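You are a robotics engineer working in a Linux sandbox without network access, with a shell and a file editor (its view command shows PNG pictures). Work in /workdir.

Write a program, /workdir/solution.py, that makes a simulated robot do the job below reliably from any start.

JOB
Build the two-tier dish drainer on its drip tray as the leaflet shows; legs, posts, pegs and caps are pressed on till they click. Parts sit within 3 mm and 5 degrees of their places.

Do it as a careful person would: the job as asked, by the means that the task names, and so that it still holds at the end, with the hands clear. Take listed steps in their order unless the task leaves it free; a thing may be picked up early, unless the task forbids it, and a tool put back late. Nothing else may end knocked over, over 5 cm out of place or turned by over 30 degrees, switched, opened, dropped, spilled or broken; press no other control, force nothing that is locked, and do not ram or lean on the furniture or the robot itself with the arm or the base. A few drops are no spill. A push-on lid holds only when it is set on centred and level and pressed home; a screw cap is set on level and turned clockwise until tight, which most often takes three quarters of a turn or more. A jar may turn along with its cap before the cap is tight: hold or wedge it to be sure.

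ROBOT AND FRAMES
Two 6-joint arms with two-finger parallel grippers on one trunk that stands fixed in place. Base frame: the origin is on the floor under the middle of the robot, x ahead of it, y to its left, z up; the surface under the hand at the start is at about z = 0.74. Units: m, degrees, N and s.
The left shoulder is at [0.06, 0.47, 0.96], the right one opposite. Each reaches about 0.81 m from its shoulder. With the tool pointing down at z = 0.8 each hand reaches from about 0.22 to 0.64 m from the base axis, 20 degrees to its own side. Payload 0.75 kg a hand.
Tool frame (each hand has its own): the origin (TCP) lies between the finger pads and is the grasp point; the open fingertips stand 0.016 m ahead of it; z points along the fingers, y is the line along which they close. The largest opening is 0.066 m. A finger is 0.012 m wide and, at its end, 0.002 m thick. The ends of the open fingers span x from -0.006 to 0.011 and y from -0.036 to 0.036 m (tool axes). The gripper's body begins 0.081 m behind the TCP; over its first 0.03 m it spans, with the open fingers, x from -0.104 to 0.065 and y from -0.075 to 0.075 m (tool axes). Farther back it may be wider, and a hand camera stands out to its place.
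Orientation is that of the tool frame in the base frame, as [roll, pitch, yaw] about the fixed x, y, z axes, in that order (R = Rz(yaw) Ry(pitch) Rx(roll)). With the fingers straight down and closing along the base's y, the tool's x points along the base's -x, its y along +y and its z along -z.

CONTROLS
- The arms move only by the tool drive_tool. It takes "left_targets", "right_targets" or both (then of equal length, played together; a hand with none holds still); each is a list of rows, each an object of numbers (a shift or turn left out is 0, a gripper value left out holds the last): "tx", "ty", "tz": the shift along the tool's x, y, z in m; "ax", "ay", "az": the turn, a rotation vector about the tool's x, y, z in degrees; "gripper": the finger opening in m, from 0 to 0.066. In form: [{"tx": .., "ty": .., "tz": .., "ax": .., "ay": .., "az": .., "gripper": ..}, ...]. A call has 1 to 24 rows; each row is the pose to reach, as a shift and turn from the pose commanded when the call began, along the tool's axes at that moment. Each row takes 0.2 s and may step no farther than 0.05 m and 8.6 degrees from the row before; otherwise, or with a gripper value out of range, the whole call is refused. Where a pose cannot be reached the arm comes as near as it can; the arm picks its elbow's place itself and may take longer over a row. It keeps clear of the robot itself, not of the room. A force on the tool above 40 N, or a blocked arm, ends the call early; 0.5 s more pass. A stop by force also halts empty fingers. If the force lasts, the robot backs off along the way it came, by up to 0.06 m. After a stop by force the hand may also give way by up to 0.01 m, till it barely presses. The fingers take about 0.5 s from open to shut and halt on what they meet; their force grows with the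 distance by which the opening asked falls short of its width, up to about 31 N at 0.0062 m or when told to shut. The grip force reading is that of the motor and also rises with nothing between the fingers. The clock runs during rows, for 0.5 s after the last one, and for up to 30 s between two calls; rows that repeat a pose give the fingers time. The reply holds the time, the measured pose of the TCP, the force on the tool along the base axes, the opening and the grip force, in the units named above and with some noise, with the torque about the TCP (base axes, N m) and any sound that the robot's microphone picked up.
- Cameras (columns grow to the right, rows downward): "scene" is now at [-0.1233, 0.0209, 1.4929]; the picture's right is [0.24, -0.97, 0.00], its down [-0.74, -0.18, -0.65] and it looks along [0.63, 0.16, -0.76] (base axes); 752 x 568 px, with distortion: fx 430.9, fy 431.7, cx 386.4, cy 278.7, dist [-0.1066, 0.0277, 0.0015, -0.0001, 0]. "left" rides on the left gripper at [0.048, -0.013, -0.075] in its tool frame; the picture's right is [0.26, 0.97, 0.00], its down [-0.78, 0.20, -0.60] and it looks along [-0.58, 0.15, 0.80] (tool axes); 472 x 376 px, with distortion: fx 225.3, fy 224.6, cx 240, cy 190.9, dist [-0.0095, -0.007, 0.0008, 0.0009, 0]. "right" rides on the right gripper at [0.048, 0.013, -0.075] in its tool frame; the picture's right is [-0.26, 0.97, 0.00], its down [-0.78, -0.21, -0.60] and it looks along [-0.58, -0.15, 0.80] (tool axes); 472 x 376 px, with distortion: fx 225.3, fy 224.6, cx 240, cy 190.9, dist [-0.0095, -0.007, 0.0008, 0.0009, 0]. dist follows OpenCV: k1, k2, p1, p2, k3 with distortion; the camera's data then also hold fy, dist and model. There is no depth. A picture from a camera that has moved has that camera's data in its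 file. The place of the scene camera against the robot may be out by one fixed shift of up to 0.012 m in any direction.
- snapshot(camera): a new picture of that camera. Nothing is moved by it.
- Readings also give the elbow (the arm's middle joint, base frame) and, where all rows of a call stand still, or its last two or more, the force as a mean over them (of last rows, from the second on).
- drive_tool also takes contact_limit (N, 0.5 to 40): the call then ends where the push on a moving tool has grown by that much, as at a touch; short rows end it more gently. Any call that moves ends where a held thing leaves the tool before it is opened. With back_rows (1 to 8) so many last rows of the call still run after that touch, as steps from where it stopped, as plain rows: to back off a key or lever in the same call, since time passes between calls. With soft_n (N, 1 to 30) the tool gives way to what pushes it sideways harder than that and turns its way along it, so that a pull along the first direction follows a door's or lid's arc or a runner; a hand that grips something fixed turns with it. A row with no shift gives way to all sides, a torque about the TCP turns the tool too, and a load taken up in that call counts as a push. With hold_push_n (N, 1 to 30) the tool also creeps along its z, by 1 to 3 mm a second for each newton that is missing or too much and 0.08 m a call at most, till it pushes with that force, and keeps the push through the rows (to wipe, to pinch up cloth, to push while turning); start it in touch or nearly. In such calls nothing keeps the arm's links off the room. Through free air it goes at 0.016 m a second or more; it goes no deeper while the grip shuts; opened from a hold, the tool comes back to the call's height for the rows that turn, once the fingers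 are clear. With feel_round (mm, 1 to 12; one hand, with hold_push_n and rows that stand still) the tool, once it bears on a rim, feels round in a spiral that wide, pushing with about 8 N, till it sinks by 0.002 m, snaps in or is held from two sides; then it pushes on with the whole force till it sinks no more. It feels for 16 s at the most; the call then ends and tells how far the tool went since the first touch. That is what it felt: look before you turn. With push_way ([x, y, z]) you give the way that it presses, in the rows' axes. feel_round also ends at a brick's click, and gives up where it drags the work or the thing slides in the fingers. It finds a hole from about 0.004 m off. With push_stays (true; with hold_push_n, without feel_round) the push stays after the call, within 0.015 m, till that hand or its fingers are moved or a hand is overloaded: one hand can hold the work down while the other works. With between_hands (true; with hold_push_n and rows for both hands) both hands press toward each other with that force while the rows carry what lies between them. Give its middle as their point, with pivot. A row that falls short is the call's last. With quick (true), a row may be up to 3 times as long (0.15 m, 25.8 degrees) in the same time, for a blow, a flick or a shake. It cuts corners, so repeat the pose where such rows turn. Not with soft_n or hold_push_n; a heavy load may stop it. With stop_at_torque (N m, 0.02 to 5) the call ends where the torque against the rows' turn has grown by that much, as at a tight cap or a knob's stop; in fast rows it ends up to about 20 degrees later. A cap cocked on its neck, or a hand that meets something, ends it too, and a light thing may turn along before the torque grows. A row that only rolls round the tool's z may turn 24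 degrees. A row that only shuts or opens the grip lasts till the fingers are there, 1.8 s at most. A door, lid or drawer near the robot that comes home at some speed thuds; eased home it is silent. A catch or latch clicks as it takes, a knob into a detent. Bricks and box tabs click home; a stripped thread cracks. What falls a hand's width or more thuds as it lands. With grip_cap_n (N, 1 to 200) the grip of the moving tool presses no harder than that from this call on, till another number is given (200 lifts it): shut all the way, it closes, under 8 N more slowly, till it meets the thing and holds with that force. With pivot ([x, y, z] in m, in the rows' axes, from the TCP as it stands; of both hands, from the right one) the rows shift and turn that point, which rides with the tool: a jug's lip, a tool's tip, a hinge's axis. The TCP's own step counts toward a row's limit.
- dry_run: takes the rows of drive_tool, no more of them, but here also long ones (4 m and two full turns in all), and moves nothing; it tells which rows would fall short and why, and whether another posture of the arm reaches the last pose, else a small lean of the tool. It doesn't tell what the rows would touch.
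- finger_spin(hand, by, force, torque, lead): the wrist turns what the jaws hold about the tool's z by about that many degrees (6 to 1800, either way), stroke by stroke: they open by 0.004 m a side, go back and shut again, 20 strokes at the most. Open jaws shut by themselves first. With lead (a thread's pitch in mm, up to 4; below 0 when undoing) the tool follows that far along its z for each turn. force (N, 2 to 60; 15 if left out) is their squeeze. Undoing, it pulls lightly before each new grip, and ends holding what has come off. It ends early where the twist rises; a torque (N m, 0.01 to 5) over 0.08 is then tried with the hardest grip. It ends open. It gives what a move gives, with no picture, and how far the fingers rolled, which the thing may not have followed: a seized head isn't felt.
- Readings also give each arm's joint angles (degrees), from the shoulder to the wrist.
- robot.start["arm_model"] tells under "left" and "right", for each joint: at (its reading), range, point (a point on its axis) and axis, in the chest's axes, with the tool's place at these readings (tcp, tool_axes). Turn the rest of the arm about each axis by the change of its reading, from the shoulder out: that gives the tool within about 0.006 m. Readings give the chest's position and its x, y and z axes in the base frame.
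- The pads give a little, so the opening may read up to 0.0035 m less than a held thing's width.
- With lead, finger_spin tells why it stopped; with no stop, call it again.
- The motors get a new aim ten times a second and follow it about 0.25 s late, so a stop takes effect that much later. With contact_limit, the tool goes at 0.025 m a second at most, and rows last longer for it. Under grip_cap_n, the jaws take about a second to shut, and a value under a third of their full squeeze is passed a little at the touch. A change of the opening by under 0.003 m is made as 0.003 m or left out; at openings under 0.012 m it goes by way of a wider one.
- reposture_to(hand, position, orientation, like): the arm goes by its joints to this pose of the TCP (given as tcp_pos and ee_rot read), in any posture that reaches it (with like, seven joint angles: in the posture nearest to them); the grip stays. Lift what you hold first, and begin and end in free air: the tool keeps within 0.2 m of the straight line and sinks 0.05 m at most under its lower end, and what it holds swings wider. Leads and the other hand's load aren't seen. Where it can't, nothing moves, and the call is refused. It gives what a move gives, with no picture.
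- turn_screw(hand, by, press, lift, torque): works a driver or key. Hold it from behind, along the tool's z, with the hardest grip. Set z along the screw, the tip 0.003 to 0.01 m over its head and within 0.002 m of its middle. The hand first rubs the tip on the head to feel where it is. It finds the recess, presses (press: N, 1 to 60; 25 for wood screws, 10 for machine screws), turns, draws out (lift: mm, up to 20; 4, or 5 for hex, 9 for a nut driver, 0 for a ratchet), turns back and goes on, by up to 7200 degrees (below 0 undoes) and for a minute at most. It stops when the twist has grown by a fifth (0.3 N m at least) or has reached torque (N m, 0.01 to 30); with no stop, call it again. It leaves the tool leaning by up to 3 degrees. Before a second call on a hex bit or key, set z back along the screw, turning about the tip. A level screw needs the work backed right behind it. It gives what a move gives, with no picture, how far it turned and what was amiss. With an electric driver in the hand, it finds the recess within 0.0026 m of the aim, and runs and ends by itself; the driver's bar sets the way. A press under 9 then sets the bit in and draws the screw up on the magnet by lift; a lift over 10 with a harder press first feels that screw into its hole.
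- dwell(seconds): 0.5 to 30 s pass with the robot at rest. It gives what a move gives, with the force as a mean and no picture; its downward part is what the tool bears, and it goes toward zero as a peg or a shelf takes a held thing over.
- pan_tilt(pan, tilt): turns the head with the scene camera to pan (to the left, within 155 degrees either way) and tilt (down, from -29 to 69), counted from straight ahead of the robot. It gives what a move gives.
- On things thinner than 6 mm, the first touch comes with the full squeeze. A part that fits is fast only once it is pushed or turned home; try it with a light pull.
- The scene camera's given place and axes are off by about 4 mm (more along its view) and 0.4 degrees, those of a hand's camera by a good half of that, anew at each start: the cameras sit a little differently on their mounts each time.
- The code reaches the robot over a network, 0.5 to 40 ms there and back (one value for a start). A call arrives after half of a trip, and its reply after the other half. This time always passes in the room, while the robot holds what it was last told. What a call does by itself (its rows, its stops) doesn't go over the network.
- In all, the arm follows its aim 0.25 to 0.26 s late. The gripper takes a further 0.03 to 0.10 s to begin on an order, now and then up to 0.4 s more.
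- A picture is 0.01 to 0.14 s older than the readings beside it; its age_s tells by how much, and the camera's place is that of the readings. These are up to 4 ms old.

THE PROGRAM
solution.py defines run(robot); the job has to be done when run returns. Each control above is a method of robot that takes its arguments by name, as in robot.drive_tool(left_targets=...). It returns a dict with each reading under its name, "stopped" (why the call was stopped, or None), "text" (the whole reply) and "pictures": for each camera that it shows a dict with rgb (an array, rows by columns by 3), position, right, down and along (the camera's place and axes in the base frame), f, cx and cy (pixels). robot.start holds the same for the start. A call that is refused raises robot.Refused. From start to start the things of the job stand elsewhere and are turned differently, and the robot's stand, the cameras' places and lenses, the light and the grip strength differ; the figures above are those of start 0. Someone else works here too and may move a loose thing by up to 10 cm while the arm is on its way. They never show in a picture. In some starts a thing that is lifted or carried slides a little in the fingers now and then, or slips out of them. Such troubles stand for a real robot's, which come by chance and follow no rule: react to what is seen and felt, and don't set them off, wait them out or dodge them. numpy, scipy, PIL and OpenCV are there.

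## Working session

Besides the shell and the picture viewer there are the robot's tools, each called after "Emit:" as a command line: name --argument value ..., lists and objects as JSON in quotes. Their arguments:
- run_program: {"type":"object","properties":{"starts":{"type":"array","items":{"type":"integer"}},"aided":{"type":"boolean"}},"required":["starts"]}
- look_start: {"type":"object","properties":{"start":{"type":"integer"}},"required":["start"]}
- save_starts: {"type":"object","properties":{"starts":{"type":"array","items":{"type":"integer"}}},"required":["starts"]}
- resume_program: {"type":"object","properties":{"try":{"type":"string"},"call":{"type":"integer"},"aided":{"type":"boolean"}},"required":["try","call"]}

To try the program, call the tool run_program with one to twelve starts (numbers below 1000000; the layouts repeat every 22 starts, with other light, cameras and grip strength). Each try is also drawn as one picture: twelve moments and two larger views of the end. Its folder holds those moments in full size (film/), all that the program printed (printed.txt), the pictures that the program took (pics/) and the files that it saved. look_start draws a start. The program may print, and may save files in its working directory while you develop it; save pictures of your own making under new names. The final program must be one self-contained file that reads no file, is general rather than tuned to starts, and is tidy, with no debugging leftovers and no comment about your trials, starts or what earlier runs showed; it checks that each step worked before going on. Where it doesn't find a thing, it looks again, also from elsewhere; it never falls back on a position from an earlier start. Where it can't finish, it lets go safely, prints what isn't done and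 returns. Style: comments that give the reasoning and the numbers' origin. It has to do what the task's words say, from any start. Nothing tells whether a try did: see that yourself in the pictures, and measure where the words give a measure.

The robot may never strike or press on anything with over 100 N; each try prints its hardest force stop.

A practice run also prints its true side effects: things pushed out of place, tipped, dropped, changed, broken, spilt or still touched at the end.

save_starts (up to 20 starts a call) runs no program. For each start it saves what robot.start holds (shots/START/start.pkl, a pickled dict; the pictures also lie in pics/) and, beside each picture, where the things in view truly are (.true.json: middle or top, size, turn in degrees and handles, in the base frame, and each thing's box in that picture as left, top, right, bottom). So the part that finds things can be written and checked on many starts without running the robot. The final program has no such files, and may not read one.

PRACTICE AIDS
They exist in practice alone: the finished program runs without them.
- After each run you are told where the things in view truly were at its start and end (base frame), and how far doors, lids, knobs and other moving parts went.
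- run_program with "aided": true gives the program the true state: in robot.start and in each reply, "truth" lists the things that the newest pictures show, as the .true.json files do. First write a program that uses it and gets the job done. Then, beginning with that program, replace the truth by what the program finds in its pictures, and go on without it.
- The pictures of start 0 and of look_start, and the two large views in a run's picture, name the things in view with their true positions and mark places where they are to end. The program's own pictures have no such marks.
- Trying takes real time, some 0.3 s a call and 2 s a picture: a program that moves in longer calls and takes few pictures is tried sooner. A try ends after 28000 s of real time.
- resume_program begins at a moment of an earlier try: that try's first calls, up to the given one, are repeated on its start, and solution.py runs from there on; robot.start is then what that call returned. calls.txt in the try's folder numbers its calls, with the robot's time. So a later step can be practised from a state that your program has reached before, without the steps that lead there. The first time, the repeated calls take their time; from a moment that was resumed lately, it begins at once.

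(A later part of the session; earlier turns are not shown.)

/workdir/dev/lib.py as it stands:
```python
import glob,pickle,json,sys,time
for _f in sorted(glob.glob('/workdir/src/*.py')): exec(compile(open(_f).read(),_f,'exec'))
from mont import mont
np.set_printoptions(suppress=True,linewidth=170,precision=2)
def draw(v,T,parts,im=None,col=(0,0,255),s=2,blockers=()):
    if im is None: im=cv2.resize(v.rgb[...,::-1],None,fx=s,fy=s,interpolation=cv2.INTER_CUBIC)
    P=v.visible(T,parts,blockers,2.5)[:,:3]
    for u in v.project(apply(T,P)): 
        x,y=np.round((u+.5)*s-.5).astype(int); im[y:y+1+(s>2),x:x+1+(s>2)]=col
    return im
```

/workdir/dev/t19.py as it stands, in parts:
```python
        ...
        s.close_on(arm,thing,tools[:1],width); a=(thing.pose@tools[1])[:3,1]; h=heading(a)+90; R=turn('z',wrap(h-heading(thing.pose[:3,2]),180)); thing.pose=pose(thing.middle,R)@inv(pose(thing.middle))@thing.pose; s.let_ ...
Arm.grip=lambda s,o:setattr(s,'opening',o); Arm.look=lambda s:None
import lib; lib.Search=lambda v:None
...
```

```bash
cd /workdir/dev; sed -i "s/^Arm.grip=lambda s,o/Arm.reset_aim=lambda s:None; Arm.grip=lambda s,o/" t19.py; cd ../runs/025_start106; grep "=====\|PRINT\|heard\|INJECT\|closed\|loose" log.txt | cut -c1-230 | awk '$2>330' | head -50
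```

```text
154  340.9  loose [282.7  20.6 749.1] hd 26 lead 0.56 truth- [ 2.3 -1.6  0.9] tilt 90
159  349.5  closed 19.4 off [-0.3 -0.5 -0.7  0.1 -0.  -0. ] q [-51.1  51.3  74.6 -34.6  66.3 -59.6]
178  373.2    [drive_tool] None | heard: snap
183  377.4 ===== MOVE leg [ 361.2 -116.4  750.3] axis [ 0.2  1.  -0. ] right lean 66 at [0, 0, 19] to seat [ 75. -65.  10.]
187  390.3  loose [ 361.4 -115.7  749.2] hd 76 lead 0.69 truth- [-0.4 -3.3  0.8] tilt 90
190  394.8  closed 19.4 off [-1.3 -1.   0.2  0.1 -0.2  0.2] q [ 53.4  56.5  61.   -9.   84.6 -19.9]
192  396.7 INJECT drop at row 6 of 24
193  399.4 PRINT Looking the work over: the leg slipped out of the right hand
198  407.0 ===== TWIST right leg [ 398.3 -147.1  750.2] heading 76 radial 43 skew 29
200  416.3  loose [ 398.8 -146.6  749.5] hd 74 lead 0.39 truth- [ 0.2 -2.4  1.5] tilt 90
205  429.3  closed 25.6 off [ 0.7  1.9 -0.9  0.2  0.4  1.5] q [ 49.6  39.7  91.2 -20.   49.8 140.7]
211  439.2 ===== TWIST right leg [ 397.7 -147.   750.4] heading 107 radial 44 skew 29
213  453.0  loose [ 398.2 -147.5  749.3] hd 104 lead 0.41 truth- [-1.2 -2.5  1.7] tilt 90
216  462.3  closed 29.2 off [-4.4  2.4  1.   0.   0.1  2. ] q [ 53.3  38.9  96.3 -36.9  45.5 129.7]
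222  472.4 ===== MOVE cap [318.3 -53.8 750.5] axis [-0.  0.  1.] right lean -12 at [0, 0, 10] to [580, -300, 740][0.0, 0.0, 1.0] 
225  490.2  loose [316.8 -52.9 749.1] hd -41 lead 0.00 truth- [ 0.2 -3.1  1.9] tilt 0
228  494.8  closed 23.0 off [ 0.7  0.9 -0.1 -0.2  0.2  0.1] q [  59.6   37.9   96.    -6.3   34.7 -157.5]
238  510.0 ===== TWIST right leg [ 406.3 -163.3  750.7] heading -46 radial 41 skew 39
241  520.7  loose [ 401.  -155.6  749.3] hd 130 lead 0.71 truth- [-0.  -2.4  1.7] tilt 90
241  520.7 PRINT Looking the work over: the right hand has no room
245  527.7 ===== TWIST right leg [ 401.  -155.6  749.3] heading 130 radial 43 skew -30
248  538.1  loose [ 400.5 -154.5  749. ] hd 129 lead 1.07 truth- [ 0.5 -3.5  2. ] tilt 90
252  549.1  closed 28.1 off [ 1.2 -1.2 -0.1  0.3 -0.2  1.1] q [  35.7   39.3   92.6   21.4   48.5 -137.9]
259  561.7 ===== TWIST right leg [ 403.4 -159.6  750.3] heading 166 radial 42 skew 29
261  576.4  loose [ 401.8 -157.7  749.7] hd 162 lead 0.64 truth- [ 0.2 -2.3  0.3] tilt 90
265  587.3  closed 31.0 off [ 0.   0.3  0.3 -0.4  0.2  1.2] q [ 40.4  33.5 104.3   7.4  27.   24.3]
271  596.9 ===== MOVE leg [ 408.6 -160.8  750.4] axis [-1.  -0.1  0. ] right lean 48 at [0, 0, 19] to seat [ 75. -65.  10.]
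274  615.9  loose [ 408.6 -159.5  749.5] hd -170 lead 0.30 truth- [-1.6 -2.5  1.5] tilt 90
281  627.4 PRINT Looking the work over: the right hand does not get down to the leg
286  637.4 ===== MOVE leg [ 408.8 -161.5  750.4] axis [-1.  -0.1  0. ] right lean -42 at [0, 0, 19] to seat [ 75. -65.  10.]
289  655.5  loose [ 409.8 -161.1  749.5] hd -169 lead 0.05 truth- [-1.8 -2.9  1.5] tilt 90
295  669.9  closed 23.0 off [-2.4  2.6 -1.6 -0.3 -0.3  0.1] q [  53.9   36.   119.1 -113.4   33.   149.1]
297  671.8 INJECT drop at row 7 of 24
298  674.9 PRINT Looking the work over: the leg slipped out of the right hand
304  683.6 ===== MOVE leg [ 384.6 -246.4  750.4] axis [ 0.8  0.6 -0. ] right lean 58 at [0, 0, 19] tip to [630, -350, 740][0.0, 0.0, 1.0] > right lean 12 at [0, 0, 19] to seat [ 75. -65.  10.]
306  695.9  loose [ 383. -244.  750.] hd 39 lead 0.53 truth- [-0. -3.  0.] tilt 90
308  698.1  loose [ 383.  -243.8  750.1] hd 40 lead 0.99 truth- [ 0.  -3.2 -0.1] tilt 90
310  700.4  loose [ 383.3 -244.1  750. ] hd 39 lead 1.52 truth- [-0.3 -2.9  0. ] tilt 90
312  702.6  loose [ 382.8 -243.8  750. ] hd 40 lead 1.96 truth- [ 0.2 -3.2 -0. ] tilt 90
316  713.2  closed 23.8 off [ 0.3  0.8 -1.4  0.1  0.2  0.1] q [ 29.2  53.3  71.9  11.1  90.4 -19.3]
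319  720.9    [drive_tool] None | heard: thud
321  724.1 PRINT Looking the work over: the right hand has no room
325  737.6 ===== PUT AWAY leg
334  758.2 ===== MOVE leg [ 579.4 -449.3  750.3] axis [0. 1. 0.] right lean -52 at [0, 0, 19] to seat [ 75. -65.  10.]
337  765.9  loose [ 578.9 -451.6  749.8] hd 90 lead 0.68 truth- [ 0.1 -0.4  0.2] tilt 90
341  772.3  closed 19.8 off [ 1.1 -0.1 -0.5 -0.   0.2  0.1] q [ 15.6  57.4  63.6 -38.3  74.5 121. ]
346  783.8 PRINT Looking the work over: the drainer is not where it was
350  793.8 ===== PUT AWAY leg
351  793.8 INJECT drop at row 16 of 24
352  799.7    [drive_tool] left the tool | heard: thud
```

View /workdir/runs/025_start106/film.png

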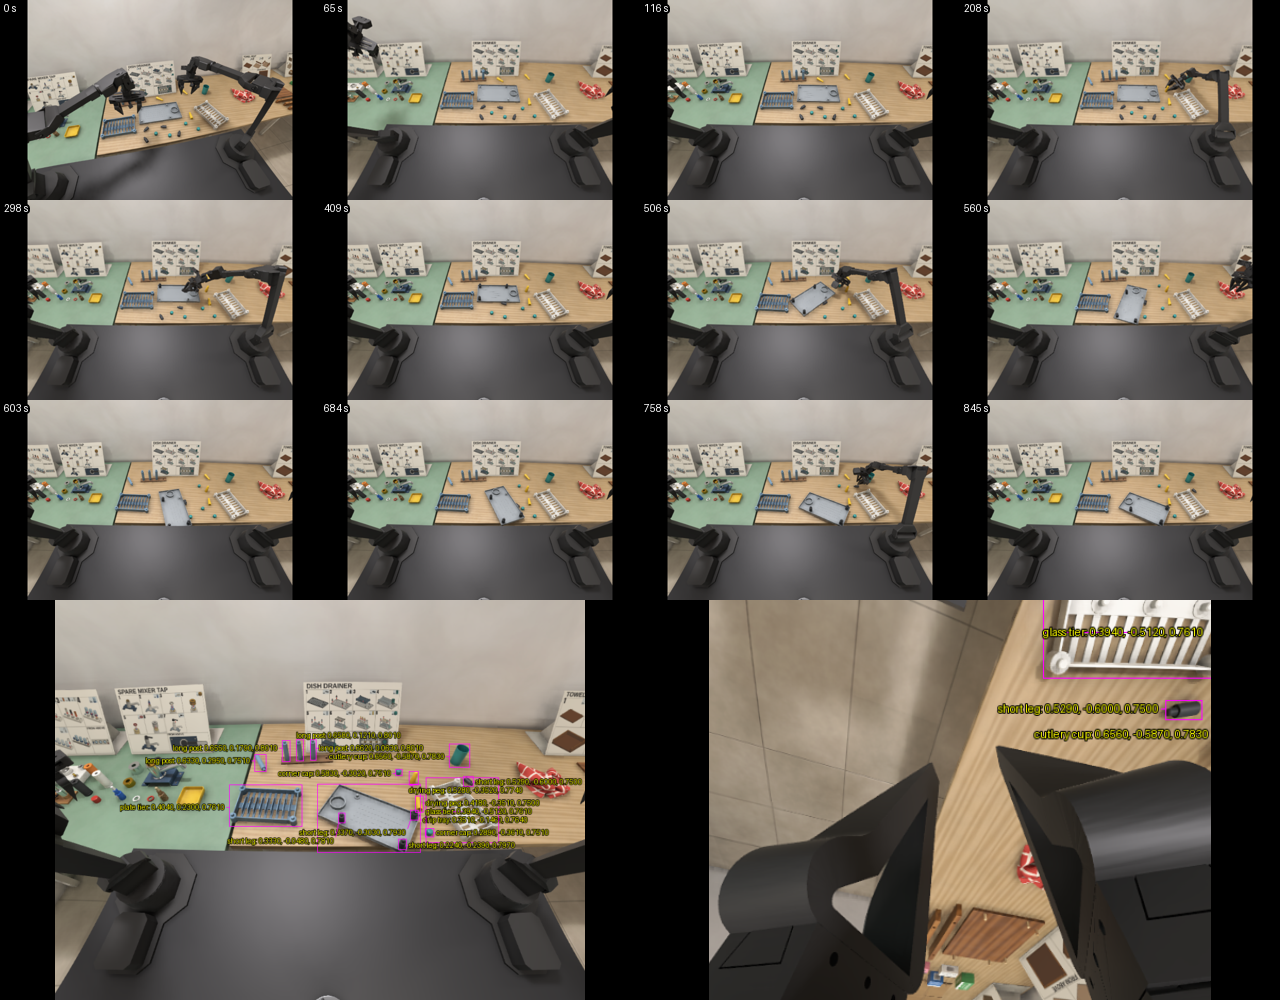

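```bash
cd /workdir/runs/025_start100; grep "=====\|PRINT\|thud\|INJECT" log.txt | cut -c1-200 | awk '$2>590' | head -32; cd ../025_start104; echo;  awk '$2>245 && $2<290' log.txt | cut -c1-200; grep "=====\|PRINT\|thud\|INJECT\|loose" log.txt | cut -c1-200 | awk '$2>600'; cd ../025_start105; echo; awk '$2>1335 && $2<1463' log.txt | grep -v "push\|no room" | cut -c1-200
```

```text
353  614.1 INJECT drop at row 11 of 18
354  617.8 PRINT Looking the work over: the cup slipped out of the right hand
359  624.8 ===== MOVE cup [ 598.  -366.9  765.3] axis [ 0.3 -1.   0. ] right lean 45 at [0, 0, 72] to seat [124.8   0.    5.9]
401  680.5 ===== MOVE post [670.  291.4 801.4] axis [-0. -0.  1.] left lean 45 at [0, 0, 75] to [426, 127, 750][-0.9, -0.5, 0.0] > right lean 45 at [0, 0, 75] to seat [75.  65.  69.9]
413  709.1 INJECT drop at row 13 of 24
414  713.2 PRINT Looking the work over: the post slipped out of the left hand
420  722.2 ===== MOVE post [661.9 233.2 801.6] axis [-0. -0.  1.] left lean -52 at [0, 0, 75] to [426, 127, 750][-0.9, -0.5, 0.0] > right lean 45 at [0, 0, 75] to seat [75.  65.  69.9]
428  742.1 INJECT drop at row 9 of 24
429  745.4    [drive_tool] left the tool | heard: thud
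429  745.4 PRINT Looking the work over: the post slipped out of the left hand
434  752.9 ===== MOVE post [594.9 194.6 801.5] axis [-0.  0.  1.] left lean -42 at [0, 0, 75] to [426, 127, 750][-0.9, -0.5, 0.0] > right lean 45 at [0, 0, 75] to seat [75.  65.  69.9]
452  789.4 ===== MOVE post [657.  176.3 801.2] axis [-0.  0.  1.] left lean -66 at [0, 0, 75] to [384, -50, 750][-1.0, 0.0, 0.0] > right lean -58 at [0, 0, 75] to seat [75.  65.  69.9]
471  830.1 ===== MOVE post [380.3  99.2 750.3] axis [-0.9 -0.5  0. ] right lean 45 at [0, 0, 75] to seat [75.  65.  69.9]
503  885.0 ===== MOVE post [511.9 173.8 750.3] axis [-0.2 -1.   0. ] left lean -66 at [0, 0, 75] to seat [-145.    65.    69.9]
515  909.9 INJECT drop at row 14 of 24
516  914.2 PRINT Looking the work over: the post slipped out of the left hand
522  922.9 ===== MOVE post [384.8 165.7 750.4] axis [-0.6 -0.8  0. ] left lean -42 at [0, 0, 75] to seat [-145.    65.    69.9]
532  943.2 INJECT drop at row 13 of 24
533  947.3 PRINT Looking the work over: the post slipped out of the left hand
538  955.3 ===== MOVE post [446.4 113.4 750.3] axis [-0.5 -0.9  0. ] left lean -78 at [0, 0, 75] to seat [-145.    65.    69.9]
546  971.8 INJECT drop at row 6 of 24
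547  974.5 PRINT Looking the work over: the post slipped out of the left hand
552  982.5 ===== MOVE post [649.5 118.6 801.4] axis [-0.  0.  1.] left lean 38 at [0, 0, 50] to seat [-145.    65.    69.9]
563 1005.3 INJECT drop at row 6 of 17
564 1008.0    [drive_tool] left the tool | heard: thud
564 1008.0 PRINT Looking the work over: the post slipped out of the left hand
570 1016.3 ===== MOVE post [330.4 -49.  750.3] axis [-1.  0.  0.] right lean -58 at [0, 0, 75] to seat [ 75.  -65.   69.9]
601 1063.0 ===== MOVE post [434.5  66.7 750.4] axis [-0.4 -0.9  0. ] left lean 102 at [0, 0, 50] to seat [-145.   -65.    69.9]
632 1118.1 PRINT Looking the work over: no post can be brought to its seat
637 1129.5 PRINT Looking the work over: no post can be brought to its seat
639 1129.5 PRINT Looking the work over: no post can be brought to its seat
640 1129.5 PRINT built 9 of 18, cpu 142

127  252.3   fit 40 leg share 0.82 n 127 off [-0.4  0.   0.1 -0.1  1.5 -0. ] 0.1s
127  252.3    push 2 at [-1.6 -0.1 10.8] axis [2.  1.9] F [-3.4  2.3  7.8] open 19.8
129  253.8   fit 41 leg share 0.83 n 127 off [ 0.  -0.  -0.  -0.1  0.1 -0. ] 0.1s
129  253.8    push 3.5 at [-1.4 -0.2 10.8] axis [2.1 2.1] F [-4.7  3.6 10.8] open 19.8
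134  261.0   fit 42 leg share 0.79 n 127 off [-0.1 -0.   0.  -0.  -0.   0. ] 0.1s
134  261.0    push 2 at [ 1.3  2.7 11.5] axis [2.  2.2] F [-1.9  0.6  6.6] open 19.8
136  262.5   fit 43 leg share 0.77 n 127 off [-0.  -0.   0.  -0.  -0.1  0. ] 0.1s
136  262.5    push 3.5 at [ 1.4  2.9 11.5] axis [1.9 2. ] F [-3.2  2.3 10.1] open 19.8
137  265.4  NOT FED
140  270.8   fit 44 leg share 0.81 n 126 off [-0.5 -0.2  0.9  0.1 -3.5  0. ] 0.1s
140  270.8  load open 19.8 F 25 truth- [ 0.5  2.2 -0.6] tilt 2
140  270.8   fit 45 leg share 0.81 n 127 off [-0.  -0.   0.   0.  -0.2  0. ] 0.1s
140  270.8  load open 19.8 F 25 truth- [ 0.6  2.2 -0.7] tilt 2
140  270.8   fit 46 tray share 0.67 n 327 off [-1.2 -2.5  1.1  0.1 -0.5  0.6] 0.1s
140  270.8 PRINT Looking the work over: the drainer is not where it was
144  282.5   fit 47 tray share 0.69 n 508 off [-1.1 -1.  -0.6  0.1 -0.1  0.6] 0.2s
144  282.5 ===== PUT AWAY leg
145  282.5   fit 48 leg share 0.81 n 126 off [ 0.2  0.  -0.9 -0.5  4.7 -0.1] 0.1s
145  282.5  load open 19.8 F 24 truth- [-3.5  1.1 -1. ] tilt 48
354  609.2  loose [ 768.7 -510.7  784.6] hd 125 lead 0.00 truth- [ 1.3  2.7 -1.6] tilt 0
365  628.4 INJECT drop at row 12 of 24
366  632.3 PRINT Looking the work over: the cup slipped out of the right hand
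371  639.1 ===== MOVE cup [ 746.6 -350.2  765.4] axis [0.2 1.  0. ] right lean 90 at [0, 0, 72] tip to seat [124.8   0.    5.9]
373  646.2  loose [ 746.5 -349.5  765.1] hd 78 lead 0.43 truth- [-1.5  1.5  0.9] tilt 89
380  657.1 INJECT drop at row 16 of 24
381  662.0    [drive_tool] left the tool | heard: thud
381  662.0 PRINT Looking the work over: the cup slipped out of the right hand
385  668.1 PRINT Looking the work over: no cup can be brought to its seat
387  668.1 PRINT Looking the work over: no cup can be brought to its seat
389  668.1 PRINT Looking the work over: no cup can be brought to its seat
390  668.1 PRINT built 5 of 18, cpu 79

781 1343.9   fit 358 cap share 0.87 n 67 off [ 0.7 -0.9 -2.  -0.1 -0.3  0. ] 0.1s
781 1343.9  loose [318.4  -4.4 748.5] hd 157 lead 0.00 truth- [-4.4  2.4  2.5] tilt 0
786 1352.4  closed 22.5 off [-0.4  0.5 -0.2  0.2  0.2 -0.5] q [-60.5  46.1  78.7  -5.6  44.   22.6]
788 1354.3   fit 359 cap share 0.94 n 56 off [ 0.2  0.1  1.6 -2.4 -0.  -0. ] 0.1s
788 1354.3  load open 22.5 F 33 truth- [-4.   1.2  0.2] tilt 0
788 1354.3 INJECT drop at row 17 of 24
789 1359.5    [drive_tool] left the tool | heard: thud
789 1359.5 PRINT Looking the work over: the cap slipped out of the left hand
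794 1368.2   fit 360 cap share 0.63 n 1786 off [-0.3 -0.4  0.7 -0.1  0.2  0. ] 0.3s
794 1368.2 STATE 794
795 1368.2   fit 361 cap share 0.63 n 1788 off [-0.3 -0.4  0.7 -0.1  0.2  0. ] 0.4s
795 1368.2 ===== MOVE cap [ 414.7 -157.6  750.5] axis [-0.  0.  1.] left lean 48 at [0, 0, 10] to seat [-145.   -65.   195.7]
802 1402.2   fit 362 cap share 0.61 n 82 off [-4.2 -0.3  1.5  0.  -0.   1.4] 0.1s
802 1402.2  loose [ 410.5 -157.9  752. ] hd -172 lead 0.00 truth- [-4.5  2.9 -1. ] tilt 180
804 1406.2   fit 363 cap share 0.64 n 81 off [ 0.5  0.8  0.6 -0.1  0.   0.1] 0.1s
804 1406.2  loose [ 411.  -157.1  752.6] hd 126 lead 0.00 truth- [-5.   2.1 -1.6] tilt 180
807 1410.8  closed 22.8 off [-2.3  0.4 -0.2 -0.1 -0.4  0. ] q [-64.4  66.9  48.1  34.8  21.2 -43.7]
809 1412.7   fit 364 cap share 0.64 n 82 off [ 3.8 -3.2 -0.6 -1.6 -2.2 -0.1] 0.1s
809 1412.7   fit 365 cap share 0.64 n 58 off [ 3.2 -4.2 10.   5.1  4.6  0. ] 0.1s
809 1412.7   fit 366 cap share 0.70 n 54 off [ 3.6 -5.7 12.9 -0.6 -0.   0.1] 0.1s
809 1412.7   fit 367 cap share 0.71 n 53 off [-2.2  1.9  5.3  6.6  6.  -0. ] 0.1s
809 1412.7   fit 368 cap share 0.71 n 50 off [-1.3  0.5  6.4 -2.2 -1.   0. ] 0.1s
809 1412.7   fit 369 cap share 0.59 n 55 off [-1.   1.3 -0.2 -8.  -5.9  0.2] 0.1s
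809 1412.7   fit 370 cap share 0.70 n 59 off [-1.8  2.8  6.3 13.  10.1 -0. ] 0.1s
809 1412.7   fit 371 cap share 0.67 n 78 off [ 2.5 -1.1 -3.8 11.1  9.5 -0. ] 0.1s
809 1412.7   fit 372 cap share 0.71 n 65 off [-0.1  0.6  4.6 -5.6 -5.3 -0. ] 0.1s
809 1412.7   fit 373 cap share 0.69 n 79 off [ 6.1 -5.5 -1.1 -6.5 -6.1 -0.1] 0.1s
809 1412.7   fit 374 cap share 0.57 n 74 off [  3.2  -3.2   3.7 -23.8 -20.6  -0. ] 0.1s
809 1412.7   fit 375 cap share 0.31 n 103 off [ 3.7 -6.8 -3.8 -2.9  0.5  0.1] 0.1s
809 1412.7   fit 376 cap share 0.49 n 80 off [ 6.5 -5.9  4.9 10.4  9.8 -0.1] 0.1s
809 1412.7   fit 377 cap share 0.59 n 74 off [ 1.2 -0.8  3.   7.4  7.  -0. ] 0.1s
809 1412.7   fit 378 cap share 0.60 n 72 off [ 0.6 -0.8  1.7  2.4  2.8 -0. ] 0.1s
809 1412.7   fit 379 cap share 0.61 n 71 off [ 2.2 -2.8  1.5 -9.3 -7.2  0. ] 0.1s
809 1412.7   fit 380 cap share 0.65 n 44 off [-0.6 -2.6 -9.3  0.1  1.3  0.1] 0.1s
809 1412.7   fit 381 cap share 0.71 n 58 off [ 3.7 -5.3  5.3 -4.8 -3.2  0. ] 0.1s
809 1412.7  load open 22.8 F 33 truth- [-7.   4.4  0.6] tilt 180
813 1426.8   fit 382 cap share 0.69 n 82 off [ 1.8 -1.3 -0.7 -1.5 -1.4  0.1] 0.1s
813 1426.8  load open 22.8 F 33 truth- [-10.6  -0.8   0.1] tilt 177
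813 1426.8   fit 383 cap share 0.69 n 84 off [ 0.8 -0.6 -0.4 -1.1 -0.8  0.1] 0.1s
813 1426.8  load open 22.8 F 33 truth- [-11.3  -1.3   0.4] tilt 177
813 1426.8   fit 384 cap share 0.68 n 652 off [0.2 0.3 0.2 0.3 0.2 0.1] 0.2s
815 1428.6   fit 385 cap share 0.76 n 83 off [ 0.1 -0.1  0.2  0.4  0.4 -0. ] 0.1s
815 1428.6  load open 22.8 F 33 truth- [-10.7  -2.5  -0. ] tilt 174
815 1428.6   fit 386 cap share 0.66 n 668 off [ 0.  -0.5  0.   0.   0.1 -0.1] 0.2s
816 1430.5    start q [ -59.4    8.6  106.3   47.3   64.4 -100.8] at [-0.5 -0.2 14.5] axis [-0.   0.1] F [-1.2  1.8  0.6] open 22.8
819 1433.2   fit 387 cap share 0.71 n 81 off [ 0.3 -0.3 -0.3  0.4  0.2 -0. ] 0.1s
821 1434.5   fit 388 cap share 0.71 n 83 off [ 0.2 -0.2 -0.  -0.6 -0.6  0. ] 0.1s
826 1440.8   fit 389 cap share 0.65 n 69 off [ 2.5 -2.4 -3.4  4.1  2.8 -0. ] 0.1s
826 1440.8   fit 390 cap share 0.81 n 59 off [-8.1  9.8  5.1 -8.  -8.   0.2] 0.1s
826 1440.8   fit 391 cap share 0.65 n 54 off [-8.2 10.1  1.8 -9.  -8.8  0.2] 0.1s
826 1440.8   fit 392 cap share 0.53 n 43 off [-9.8  9.8 -1.4  2.7  2.3 -0.4] 0.1s
826 1440.8   fit 393 cap share 0.61 n 58 off [-5.3  9.1  0.7  2.8  1.   0.3] 0.1s
826 1440.8   fit 394 cap share 0.59 n 38 off [-7.6  6.6 -7.5  1.8  1.8 -0.4] 0.1s
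826 1440.8   fit 395 cap share 0.50 n 58 off [-5.1  5.5 -1.7  4.4  4.3  0.1] 0.1s
826 1440.8   fit 396 cap share 0.56 n 54 off [-3.5  4.4 -2.5 12.4 10.7 -0.1] 0.1s
826 1440.8   fit 397 cap share 0.57 n 52 off [ 2.9 -4.7 -6.4 -2.9 -2.  -0.2] 0.1s
826 1440.8   fit 398 cap share 0.64 n 69 off [ 3.9 -3.7 -4.   2.6  1.7  0.1] 0.1s
826 1440.8   fit 399 cap share 0.64 n 80 off [ 0.4 -0.8  2.  -0.3  1.1  0. ] 0.1s
826 1440.8   fit 400 cap share 0.59 n 82 off [-0.5 -1.1  3.4 -8.4 -5.6 -0.1] 0.1s
826 1440.8   fit 401 cap share 0.56 n 104 off [-3.   4.  -4.6 -6.8 -8.8  0.1] 0.1s
826 1440.8   fit 402 cap share 0.43 n 92 off [ 5.5 -6.7 -4.6  2.   3.3  0. ] 0.1s
826 1440.8   fit 403 cap share 0.54 n 59 off [ 0.3 -1.  11.1  8.7  7.5 -0.3] 0.1s
826 1440.8   fit 404 cap share 0.54 n 68 off [-1.4  0.9 10.9  5.4  4.7 -0.3] 0.1s
826 1440.8   fit 405 cap share 0.53 n 69 off [-0.9  0.3 12.3 -5.4 -4.3 -0.1] 0.1s
826 1440.8   fit 406 cap share 0.56 n 61 off [-2.1  0.3 10.3 -1.2 -0.1 -0.4] 0.1s
828 1443.3   fit 407 cap share 0.69 n 81 off [-2.4  2.5  2.9 -3.  -2.3 -0. ] 0.1s
830 1444.7   fit 408 cap share 0.70 n 85 off [ 0.2 -0.1 -0.1 -0.6 -1.   0. ] 0.1s
832 1446.0   fit 409 cap share 0.72 n 72 off [-0.3  0.2  0.2  0.7  0.5 -0. ] 0.1s
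834 1447.3   fit 410 cap share 0.83 n 83 off [-0.5  0.3  0.8 -0.7 -0.9 -0. ] 0.1s
836 1448.6   fit 411 cap share 0.82 n 70 off [-0.2  0.1  5.2 -3.2 -2.7  0.1] 0.1s
838 1450.0   fit 412 cap share 0.33 n 38 off [ 0.  -0.3 -0.  -0.3 -0.1 -0. ] 0.1s
838 1450.0   fit 413 cap share 0.57 n 40 off [ 0.9 -2.6 -8.5  1.2  1.1 -0.3] 0.1s
838 1450.0   fit 414 cap share 0.47 n 39 off [ 3.3 -3.  -6.4  3.3  2.4  0.1] 0.1s
838 1450.0   fit 415 cap share 0.47 n 37 off [ 2.9 -4.1 -6.1  2.3  2.  -0.2] 0.1s
838 1450.0   fit 416 cap share 0.58 n 40 off [ 4.6 -6.6  2.4 -3.8 -2.9 -0. ] 0.1s
838 1450.0   fit 417 cap share 0.56 n 31 off [ 3.6 -4.1  7.8  1.9  1.3 -0.2] 0.1s
838 1450.0   fit 418 cap share 0.45 n 29 off [ 3.5 -4.7  2.6  1.4  1.1 -0.2] 0.1s
838 1450.0   fit 419 cap share 0.63 n 35 off [ 5.1 -6.7  5.8 -0.5 -0.4 -0.1] 0.0s
838 1450.0   fit 420 cap share 0.53 n 57 off [ 1.2 -1.1 11.9  3.2  3.1 -0.2] 0.1s
838 1450.0   fit 421 cap share 0.63 n 52 off [ 5.7 -7.  12.  -2.  -1.7 -0.1] 0.1s
838 1450.0   fit 422 cap share 0.53 n 61 off [ 2.3 -3.3 15.  -5.4 -4.6  0. ] 0.1s
838 1450.0   fit 423 cap share 0.51 n 65 off [ -3.1   2.9  14.6 -10.3  -8.6   0.2] 0.1s
838 1450.0   fit 424 cap share 0.00 n 5 off [0. 0. 0. 0. 0. 0.] 0.1s
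838 1450.0   fit 425 cap share 0.51 n 38 off [ 1.5 -2.5  1.2 -1.9 -0.7 -0. ] 0.1s
838 1450.0   fit 426 cap share 0.39 n 56 off [ 4.8 -7.8 -3.9  4.   4.3 -0.4] 0.1s
838 1450.0   fit 427 cap share 0.52 n 36 off [ 3.6 -6.8 -1.  -1.2  0.  -0.3] 0.1s
838 1450.0   fit 428 cap share 0.19 n 65 off [-1.8  1.9  2.1 -0.1 -0.1  0. ] 0.1s
838 1450.0   fit 429 cap share 0.57 n 52 off [-10.    9.3  -6.9   6.6   6.1  -0.6] 0.1s
839 1452.5    [drive_tool] stopped in row 5 (left hand): the force on the tool passed its limit at 42 N (the readings are from after the stop); the commanded pose is now the measured one | stops so fa
839 1452.5 PRINT Looking the work over: the left arm stopped: stopped in row 5 (left hand): the force on the tool passed its limit at 42 N (the readings are from after the stop); the commanded pose is
840 1453.2    [reposture_to] None | stops so far: 1, the hardest at 42 N
841 1455.2    [drive_tool] None | stops so far: 1, the hardest at 42 N
842 1460.5    [drive_tool] None | stops so far: 1, the hardest at 42 N
843 1461.7    [drive_tool] None | stops so far: 1, the hardest at 42 N
844 1461.7   fit 430 cap share 0.63 n 1792 off [-0.4 -0.1  0.5 -0.1  0.1 -0. ] 0.4s
844 1461.7 ===== PUT AWAY cap
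845 1461.7   fit 431 cap share 0.59 n 65 off [-1.7  1.2 -5.2  0.6  0.1 -0.2] 0.1s
845 1461.7   fit 432 cap share 0.62 n 42 off [ -0.8   1.1 -20.8   9.2   8.4  -0.1] 0.1s
845 1461.7   fit 433 cap share 0.66 n 41 off [ 2.  -3.8 -9.8 12.8 10.5 -0.8] 0.1s
845 1461.7   fit 434 cap share 0.56 n 35 off [ 2.2 -4.  -4.9  4.7  3.2 -0.5] 0.1s
845 1461.7   fit 435 cap share 0.59 n 37 off [ 0.  -0.5 -7.9  4.   3.3 -0.2] 0.1s
845 1461.7   fit 436 cap share 0.57 n 43 off [ 1.  -2.  -8.9  1.1  0.2 -0.1] 0.1s
845 1461.7   fit 437 cap share 0.55 n 47 off [ 1.2 -0.2 -6.1  0.9  2.   0.3] 0.1s
845 1461.7   fit 438 cap share 0.59 n 54 off [ 0.3 -1.3 -5.1  2.6  2.  -0.3] 0.1s
845 1461.7   fit 439 cap share 0.68 n 61 off [-4.   5.2 -0.3 -1.4  0.   0.1] 0.1s
845 1461.7   fit 440 cap share 0.59 n 65 off [-2.1  1.5 -5.2  0.8  0.2 -0.2] 0.1s
845 1461.7   fit 441 cap share 0.43 n 58 off [-3.9  4.6 -0.9 -5.9 -4.6  0.2] 0.1s
845 1461.7   fit 442 cap share 0.49 n 70 off [-5.5  6.5 -4.3 -1.3  0.1  0.1] 0.1s
845 1461.7   fit 443 cap share 0.41 n 68 off [ -6.9   9.8  -5.6 -11.8  -9.    1. ] 0.1s
845 1461.7   fit 444 cap share 0.58 n 69 off [-13.   16.6  -4.6   9.4   8.8   0.1] 0.1s
845 1461.7   fit 445 cap share 0.50 n 75 off [-10.9  14.3  -2.5   1.9   1.9   0.4] 0.1s
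845 1461.7   fit 446 cap share 0.18 n 74 off [-0.5  1.6 -6.9 -2.5 -1.5  0.5] 0.1s
845 1461.7   fit 447 cap share 0.24 n 87 off [ 3.  -4.1 14.1  0.5 -0.  -0.3] 0.1s
845 1461.7   fit 448 cap share 0.05 n 39 off [-8.7 10.3  0.2 -3.6 -3.   0.1] 0.1s
845 1461.7  load open 19.2 F 33 truth- [-11.6   0.2   2.7] tilt 143
846 1461.7   fit 449 cap share 0.63 n 1790 off [-0.2 -0.1  0.5 -0.1  0.1 -0.1] 0.4s
846 1461.7 ===== PUT AWAY cap
847 1461.7   fit 450 cap share 0.63 n 59 off [-0.4  0.6  0.2  0.7  2.  -0. ] 0.1s
847 1461.7   fit 451 cap share 0.32 n 39 off [  4.5  -6.1 -12.2   4.6   3.5  -0.1] 0.1s
847 1461.7   fit 452 cap share 0.26 n 41 off [  3.5  -5.3 -10.    4.2   3.2  -0.2] 0.1s
847 1461.7   fit 453 cap share 0.43 n 38 off [ 6.4 -9.9 -6.8  2.2  1.2 -0.2] 0.1s
847 1461.7   fit 454 cap share 0.58 n 35 off [ 5.9 -8.4 -6.2  6.   4.1 -0.2] 0.1s
847 1461.7   fit 455 cap share 0.55 n 40 off [ 4.6 -6.  -3.7  3.3  2.8 -0.1] 0.1s
847 1461.7   fit 456 cap share 0.59 n 41 off [ 4.5 -5.2 -1.6 -7.2 -5.7  0.1] 0.1s
847 1461.7   fit 457 cap share 0.51 n 47 off [ 5.  -5.  -5.4  2.   2.7  0. ] 0.1s
847 1461.7   fit 458 cap share 0.63 n 63 off [ 5.4 -4.  -7.1  7.9  8.8  0.1] 0.1s
847 1461.7   fit 459 cap share 0.63 n 58 off [-0.7  0.8  0.3  1.7  2.7 -0.1] 0.1s
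847 1461.7   fit 460 cap share 0.63 n 63 off [-1.   1.3 -1.5 -0.6  0.4  0. ] 0.1s
847 1461.7   fit 461 cap share 0.52 n 60 off [-0.9  1.3 -1.1 -3.  -1.8  0.1] 0.1s
847 1461.7   fit 462 cap share 0.55 n 71 off [-5.8  6.5 -7.2 -8.1 -5.4  0.1] 0.1s
847 1461.7   fit 463 cap share 0.55 n 67 off [ -1.    1.8  -3.9 -11.9  -9.    0.2] 0.1s
847 1461.7   fit 464 cap share 0.54 n 69 off [-8.3 10.6 -3.5  7.7  7.4 -0. ] 0.1s
847 1461.7   fit 465 cap share 0.58 n 69 off [-8.7 11.2 -7.1 -1.1 -1.   0.1] 0.1s
847 1461.7   fit 466 cap share 0.49 n 70 off [-5.5  9.2  1.4  0.1  1.7  0.3] 0.1s
847 1461.7   fit 467 cap share 0.52 n 52 off [-8.1  9.9 -1.5 -3.6 -3.   0.1] 0.1s
847 1461.7  load open 19.2 F 33 truth- [-10.4  -0.1   2.4] tilt 143
848 1461.7   fit 468 cap share 0.63 n 1790 off [-0.2 -0.1  0.5 -0.1  0.1 -0. ] 0.4s
848 1461.7 ===== PUT AWAY cap
849 1461.7   fit 469 cap share 0.66 n 60 off [ 0.1  0.6  0.  -0.9  0.5  0. ] 0.1s
849 1461.7  load open 19.2 F 33 truth- [-10.    0.3   3.1] tilt 144
850 1461.7   fit 470 cap share 0.63 n 1789 off [-0.3 -0.   0.3 -0.1  0.1 -0. ] 0.4s
850 1461.7 ===== PUT AWAY cap
851 1461.7   fit 471 cap share 0.67 n 68 off [ 3.4 -2.6 -3.5  1.   3.1  0.1] 0.1s
851 1461.7  load open 19.2 F 33 truth- [-11.   -1.    8.5] tilt 144
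852 1461.7   fit 472 cap share 0.63 n 1790 off [-0.3 -0.1  0.5 -0.   0.1  0. ] 0.3s
852 1461.7 ===== PUT AWAY cap
853 1461.7   fit 473 cap share 0.70 n 67 off [ 0.2 -0.8 -0.1 -0.8 -0.4 -0.2] 0.1s
853 1461.7  load open 19.2 F 33 truth- [-11.4  -0.7   8.9] tilt 144
854 1461.7   fit 474 cap share 0.63 n 1789 off [-0.2 -0.1  0.4 -0.1  0.1 -0. ] 0.3s
854 1461.7 ===== PUT AWAY cap
855 1461.7   fit 475 cap share 0.69 n 72 off [ 0.3  0.  -0.1 -0.8  0.3  0.1] 0.1s
855 1461.7  load open 19.2 F 33 truth- [-11.4  -1.1   9.1] tilt 144
856 1461.7   fit 476 cap share 0.63 n 1789 off [-0.2  0.   0.4 -0.   0.1 -0. ] 0.4s
856 1461.7 ===== PUT AWAY cap
857 1461.7   fit 477 cap share 0.71 n 65 off [-0.3 -0.3  0.1  0.1 -0.2 -0.2] 0.1s
857 1461.7  load open 19.2 F 33 truth- [-11.5  -0.6   9. ] tilt 144
858 1461.7   fit 478 cap share 0.63 n 1789 off [-0.1 -0.1  0.4 -0.   0.  -0. ] 0.4s
858 1461.7 ===== PUT AWAY cap
859 1461.7   fit 479 cap share 0.66 n 72 off [ 0.3  0.3 -0.1 -0.5  0.4  0.1] 0.1s
859 1461.7  load open 19.2 F 33 truth- [-11.4  -1.1   9.1] tilt 144
860 1461.7   fit 480 cap share 0.63 n 1790 off [-0.1 -0.   0.4 -0.   0.1 -0. ] 0.4s
860 1461.7 ===== PUT AWAY cap
861 1461.7   fit 481 cap share 0.73 n 70 off [-0.1 -0.2 -0.  -0.1  0.1 -0.1] 0.1s
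861 1461.7  load open 19.2 F 33 truth- [-11.5  -1.    9.1] tilt 144
862 1461.7   fit 482 cap share 0.63 n 1789 off [-0.2 -0.   0.3 -0.1  0.1 -0. ] 0.3s
862 1461.7 ===== PUT AWAY cap
863 1461.7   fit 483 cap share 0.65 n 72 off [ 0.1  0.1  0.  -0.5  0.2  0. ] 0.1s
863 1461.7  load open 19.2 F 33 truth- [-11.4  -1.3   9.1] tilt 144
864 1461.7   fit 484 cap share 0.63 n 1790 off [-0.1  0.   0.3 -0.   0.  -0. ] 0.3s
864 1461.7 ===== PUT AWAY cap
865 1461.7   fit 485 cap share 0.75 n 70 off [-0.2  0.1  0.1  0.1  0.2 -0. ] 0.1s
865 1461.7  load open 19.2 F 33 truth- [-11.3  -1.2   8.9] tilt 144
866 1461.7   fit 486 cap share 0.63 n 1789 off [-0.1 -0.2  0.4 -0.   0.1 -0. ] 0.3s
866 1461.7 ===== PUT AWAY cap
867 1461.7   fit 487 cap share 0.68 n 69 off [-0.  -0.1 -0.   0.1  0.1 -0. ] 0.1s
867 1461.7  load open 19.2 F 33 truth- [-11.3  -1.1   8.9] tilt 144
868 1461.7   fit 488 cap share 0.63 n 1790 off [-0.2 -0.3  0.4 -0.1  0.1  0. ] 0.3s
868 1461.7 ===== PUT AWAY cap
869 1461.7   fit 489 cap share 0.71 n 68 off [-0.4 -0.   0.1  0.5  0.1 -0.1] 0.1s
869 1461.7  load open 19.2 F 33 truth- [-11.3  -0.7   8.8] tilt 144
870 1461.7   fit 490 cap share 0.64 n 1789 off [-0.2 -0.1  0.3 -0.   0.1  0. ] 0.3s
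870 1461.7 ===== PUT AWAY cap
871 1461.7   fit 491 cap share 0.62 n 71 off [ 0.4  0.1 -0.1 -0.6  0.1  0.1] 0.1s
871 1461.7   fit 492 cap share 0.53 n 45 off [ -1.2   6.2 -22.5 -10.7  -8.5  -0.7] 0.1s
871 1461.7   fit 493 cap share 0.38 n 43 off [  3.1  -4.4 -11.9   3.4   2.5  -0.1] 0.1s
871 1461.7   fit 494 cap share 0.62 n 45 off [  3.5  -5.  -11.    4.9   3.3   0. ] 0.1s
871 1461.7   fit 495 cap share 0.58 n 42 off [ 3.1 -4.7 -9.1  0.7 -0.4 -0.4] 0.1s
871 1461.7   fit 496 cap share 0.60 n 37 off [ 2.  -5.4  0.4 -3.4 -4.6 -1. ] 0.1s
871 1461.7   fit 497 cap share 0.58 n 48 off [ 3.2 -5.2 -9.   7.   4.5  0.1] 0.1s
871 1461.7   fit 498 cap share 0.71 n 48 off [ 0.3 -1.6 -1.  11.1  8.5  0.8] 0.1s
871 1461.7   fit 499 cap share 0.65 n 55 off [ 0.8 -2.5 -0.1 -1.4 -2.  -0.5] 0.1s
871 1461.7   fit 500 cap share 0.74 n 63 off [-4.7  3.7  3.7  0.2 -0.7 -0.3] 0.1s
871 1461.7   fit 501 cap share 0.67 n 73 off [ 2.6 -1.  -1.7 -2.7 -1.   0.2] 0.1s
871 1461.7   fit 502 cap share 0.63 n 63 off [-0.9  2.6 -0.5 -9.  -5.9 -0.6] 0.1s
871 1461.7   fit 503 cap share 0.58 n 84 off [-6.8 10.1 -4.6 -9.6 -9.3 -0.8] 0.1s
871 1461.7   fit 504 cap share 0.38 n 73 off [-5.6  7.2  1.3 -2.  -0.9  0. ] 0.1s
871 1461.7   fit 505 cap share 0.43 n 69 off [-11.5  10.6   1.6   6.3   3.9   0.1] 0.1s
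871 1461.7   fit 506 cap share 0.50 n 73 off [-7.9  9.4  6.6  8.8  8.4  1.2] 0.1s
871 1461.7   fit 507 cap share 0.54 n 61 off [-9.9 11.5  2.8  1.3  1.4  0.2] 0.1s
871 1461.7   fit 508 cap share 0.52 n 56 off [-10.8  12.4  -1.3   5.4   4.8   0.5] 0.1s
871 1461.7  load open 19.2 F 33 truth- [-11.3  -1.2   8.9] tilt 144
872 1461.7   fit 509 cap share 0.63 n 1789 off [-0.  -0.2  0.4 -0.1  0.  -0. ] 0.3s
872 1461.7 ===== PUT AWAY cap
873 1461.7   fit 510 cap share 0.70 n 68 off [-0.2 -0.1  0.1  0.3 -0.  -0. ] 0.1s
873 1461.7  load open 19.2 F 33 truth- [-11.3  -1.    8.8] tilt 144
874 1461.7   fit 511 cap share 0.63 n 1789 off [-0.1 -0.   0.3 -0.   0.1  0. ] 0.4s
874 1461.7 ===== PUT AWAY cap
875 1461.7   fit 512 cap share 0.66 n 70 off [ 0.2  0.1 -0.1 -0.3 -0.   0.1] 0.1s
875 1461.7  load open 19.2 F 33 truth- [-11.2  -1.2   8.9] tilt 144
876 1461.7   fit 513 cap share 0.63 n 1791 off [-0.2  0.   0.4 -0.   0.1  0. ] 0.3s
876 1461.7 ===== PUT AWAY cap
877 1461.7   fit 514 cap share 0.66 n 72 off [ 0.  -0.1 -0.   0.  -0.  -0. ] 0.1s
877 1461.7  load open 19.2 F 33 truth- [-11.3  -1.2   9. ] tilt 144
878 1461.7   fit 515 cap share 0.63 n 1791 off [-0.2  0.1  0.2 -0.   0.1  0. ] 0.4s
878 1461.7 ===== PUT AWAY cap
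879 1461.7   fit 516 cap share 0.68 n 67 off [-0.2 -0.1  0.   0.1 -0.  -0.1] 0.1s
879 1461.7  load open 19.2 F 33 truth- [-11.3  -1.    8.9] tilt 144
880 1461.7   fit 517 cap share 0.63 n 1791 off [-0.1 -0.   0.3 -0.   0.1  0. ] 0.4s
880 1461.7 ===== PUT AWAY cap
881 1461.7   fit 518 cap share 0.67 n 68 off [-0.   0.1  0.  -0.   0.   0. ] 0.1s
881 1461.7  load open 19.2 F 33 truth- [-10.2  -1.1   8.8] tilt 144
882 1461.7   fit 519 cap share 0.63 n 1789 off [-0.1 -0.1  0.3 -0.   0.1  0. ] 0.3s
882 1461.7 ===== PUT AWAY cap
883 1461.7   fit 520 cap share 0.69 n 69 off [ 0.4  0.2 -0.1 -0.2  0.1  0.1] 0.1s
883 1461.7  load open 19.2 F 33 truth- [-10.2  -1.6   9. ] tilt 144
884 1461.7   fit 521 cap share 0.63 n 1789 off [-0.2 -0.2  0.3 -0.   0.1 -0. ] 0.3s
884 1461.7 ===== PUT AWAY cap
885 1461.7   fit 522 cap share 0.66 n 75 off [ 3.4 -2.1 -4.5  7.3  6.4  1. ] 0.1s
885 1461.7  load open 19.2 F 33 truth- [-12.3  -2.6  16. ] tilt 144
886 1461.7   fit 523 cap share 0.63 n 1790 off [-0.1 -0.1  0.3 -0.   0.1 -0. ] 0.3s
886 1461.7 ===== PUT AWAY cap
887 1461.7   fit 524 cap share 0.66 n 76 off [ 0.2  0.  -0.1  0.9  0.2  0.1] 0.1s
887 1461.7  load open 19.2 F 33 truth- [-12.4  -2.7  16.2] tilt 144
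888 1461.7   fit 525 cap share 0.63 n 1789 off [-0.1 -0.2  0.3 -0.1  0.1 -0. ] 0.3s
888 1461.7 ===== PUT AWAY cap
889 1461.7   fit 526 cap share 0.66 n 76 off [ 0.   0.1  0.   0.3 -0.3  0. ] 0.1s
889 1461.7  load open 19.2 F 33 truth- [-12.4  -2.7  16.1] tilt 144
890 1461.7   fit 527 cap share 0.63 n 1790 off [-0.  -0.1  0.3 -0.   0.  -0. ] 0.3s
890 1461.7 ===== PUT AWAY cap
891 1461.7   fit 528 cap share 0.70 n 75 off [-0.2 -0.2  0.   0.2  0.1 -0.1] 0.1s
891 1461.7  load open 19.2 F 33 truth- [-12.5  -2.5  16.2] tilt 144
891 1461.7 ===== PUT AWAY cap
892 1461.7   fit 529 cap share 0.67 n 74 off [ 0.1  0.2 -0.   0.3  0.   0.1] 0.1s
892 1461.7  load open 19.2 F 33 truth- [-12.4  -2.7  16.2] tilt 144
892 1461.7 ===== PUT AWAY cap
893 1461.7   fit 530 cap share 0.62 n 76 off [ 0.1 -0.1 -0.   0.3 -0.2  0. ] 0.1s
893 1461.7   fit 531 cap share 0.43 n 46 off [  0.3  -1.4 -12.7  -1.7  -2.1  -1.1] 0.1s
893 1461.7   fit 532 cap share 0.58 n 43 off [ -0.7  -1.5 -11.9   1.3   0.2  -1.1] 0.1s
893 1461.7   fit 533 cap share 0.44 n 43 off [-0.3 -1.2 -4.   2.1  1.6 -0.4] 0.1s
893 1461.7   fit 534 cap share 0.58 n 44 off [-1.7  0.2 -5.1  5.   3.3 -0.5] 0.1s
893 1461.7   fit 535 cap share 0.61 n 54 off [ 0.6 -0.2 -8.3  1.4  0.8 -0. ] 0.1s
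893 1461.7   fit 536 cap share 0.55 n 59 off [ 0.7 -0.8 -2.1 -2.8 -2.5 -0.3] 0.1s
893 1461.7   fit 537 cap share 0.63 n 72 off [  6.   -5.4 -12.8   8.4   7.1   0.8] 0.1s
893 1461.7   fit 538 cap share 0.72 n 67 off [-3.8  2.1  2.1  3.6  2.4 -0.4] 0.1s
893 1461.7   fit 539 cap share 0.69 n 68 off [-4.7  2.8  3.9 -7.  -6.3 -1.4] 0.1s
893 1461.7   fit 540 cap share 0.65 n 70 off [-2.1  1.8  2.5 -8.5 -7.3 -1. ] 0.1s
893 1461.7   fit 541 cap share 0.48 n 85 off [-10.2  11.2   2.6   4.1   3.2   0.2] 0.1s
893 1461.7   fit 542 cap share 0.49 n 84 off [-3.2  2.8  6.6 -4.8 -2.9 -0.5] 0.1s
893 1461.7   fit 543 cap share 0.48 n 68 off [-9.1  9.8  4.8 -6.5 -5.8 -0.8] 0.1s
893 1461.7   fit 544 cap share 0.46 n 70 off [ -6.6   7.3   9.6 -17.9 -16.2  -1.6] 0.1s
893 1461.7   fit 545 cap share 0.17 n 61 off [-5.1  5.2  4.  -2.5 -2.  -0.3] 0.1s
893 1461.7   fit 546 cap share 0.23 n 50 off [-5.5  5.  -3.3  1.1  1.  -0.5] 0.1s
893 1461.7   fit 547 cap share 0.21 n 56 off [-4.8  4.4 -3.4 -0.2 -0.2 -0.6] 0.1s
893 1461.7  load open 19.2 F 33 truth- [-12.5  -2.6  16.3] tilt 144
893 1461.7 ===== PUT AWAY cap
894 1461.7   fit 548 cap share 0.64 n 76 off [ 0.1  0.4 -0.   0.3 -0.2  0.2] 0.1s
894 1461.7   fit 549 cap share 0.49 n 62 off [ -1.2   2.9 -15.6  -1.4  -1.9  -0.2] 0.1s
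894 1461.7   fit 550 cap share 0.43 n 57 off [  0.3   0.9 -12.6   2.2   1.    0.1] 0.1s
894 1461.7   fit 551 cap share 0.46 n 40 off [-0.9 -1.  -7.5  4.4  3.  -0.6] 0.1s
894 1461.7   fit 552 cap share 0.52 n 45 off [ -1.6   1.6 -15.7   3.6   2.5  -0.4] 0.1s
894 1461.7   fit 553 cap share 0.53 n 47 off [-1.6 -0.9 -3.4  6.1  3.9 -0.5] 0.1s
894 1461.7   fit 554 cap share 0.50 n 47 off [-1.  -2.7 -3.7  5.2  3.2 -1. ] 0.1s
894 1461.7   fit 555 cap share 0.58 n 73 off [  5.6  -5.  -12.7   9.9   8.1   1. ] 0.1s
894 1461.7   fit 556 cap share 0.62 n 78 off [ 2.4 -2.2 -4.8  8.3  7.1  0.8] 0.1s
894 1461.7   fit 557 cap share 0.64 n 77 off [-0.2  0.7  0.1  0.8  0.2  0.2] 0.1s
894 1461.7   fit 558 cap share 0.61 n 68 off [-2.4  2.5  2.4 -7.8 -6.3 -0.7] 0.1s
894 1461.7   fit 559 cap share 0.65 n 88 off [-10.9  12.9  -1.3  -5.1  -7.3  -0.7] 0.1s
894 1461.7   fit 560 cap share 0.54 n 84 off [-5.6  6.2  3.4 -8.3 -8.2 -0.8] 0.1s
894 1461.7   fit 561 cap share 0.49 n 81 off [-9.1  9.9  5.  -6.2 -5.4 -0.7] 0.1s
894 1461.7   fit 562 cap share 0.46 n 69 off [ -4.3   4.6  15.7 -15.3 -13.5  -1. ] 0.1s
894 1461.7   fit 563 cap share 0.12 n 79 off [ 1.3 -1.3 -4.  14.6 12.1  1.2] 0.1s
894 1461.7   fit 564 cap share 0.14 n 45 off [-7.   7.4  0.9  1.1  1.  -0.1] 0.1s
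894 1461.7   fit 565 cap share 0.08 n 62 off [-8.6 10.1 -3.1  0.4  0.3 -0.1] 0.1s
894 1461.7  load open 19.2 F 33 truth- [-12.3  -2.9  16.2] tilt 144
894 1461.7 PRINT built 17 of 18, cpu 249
```

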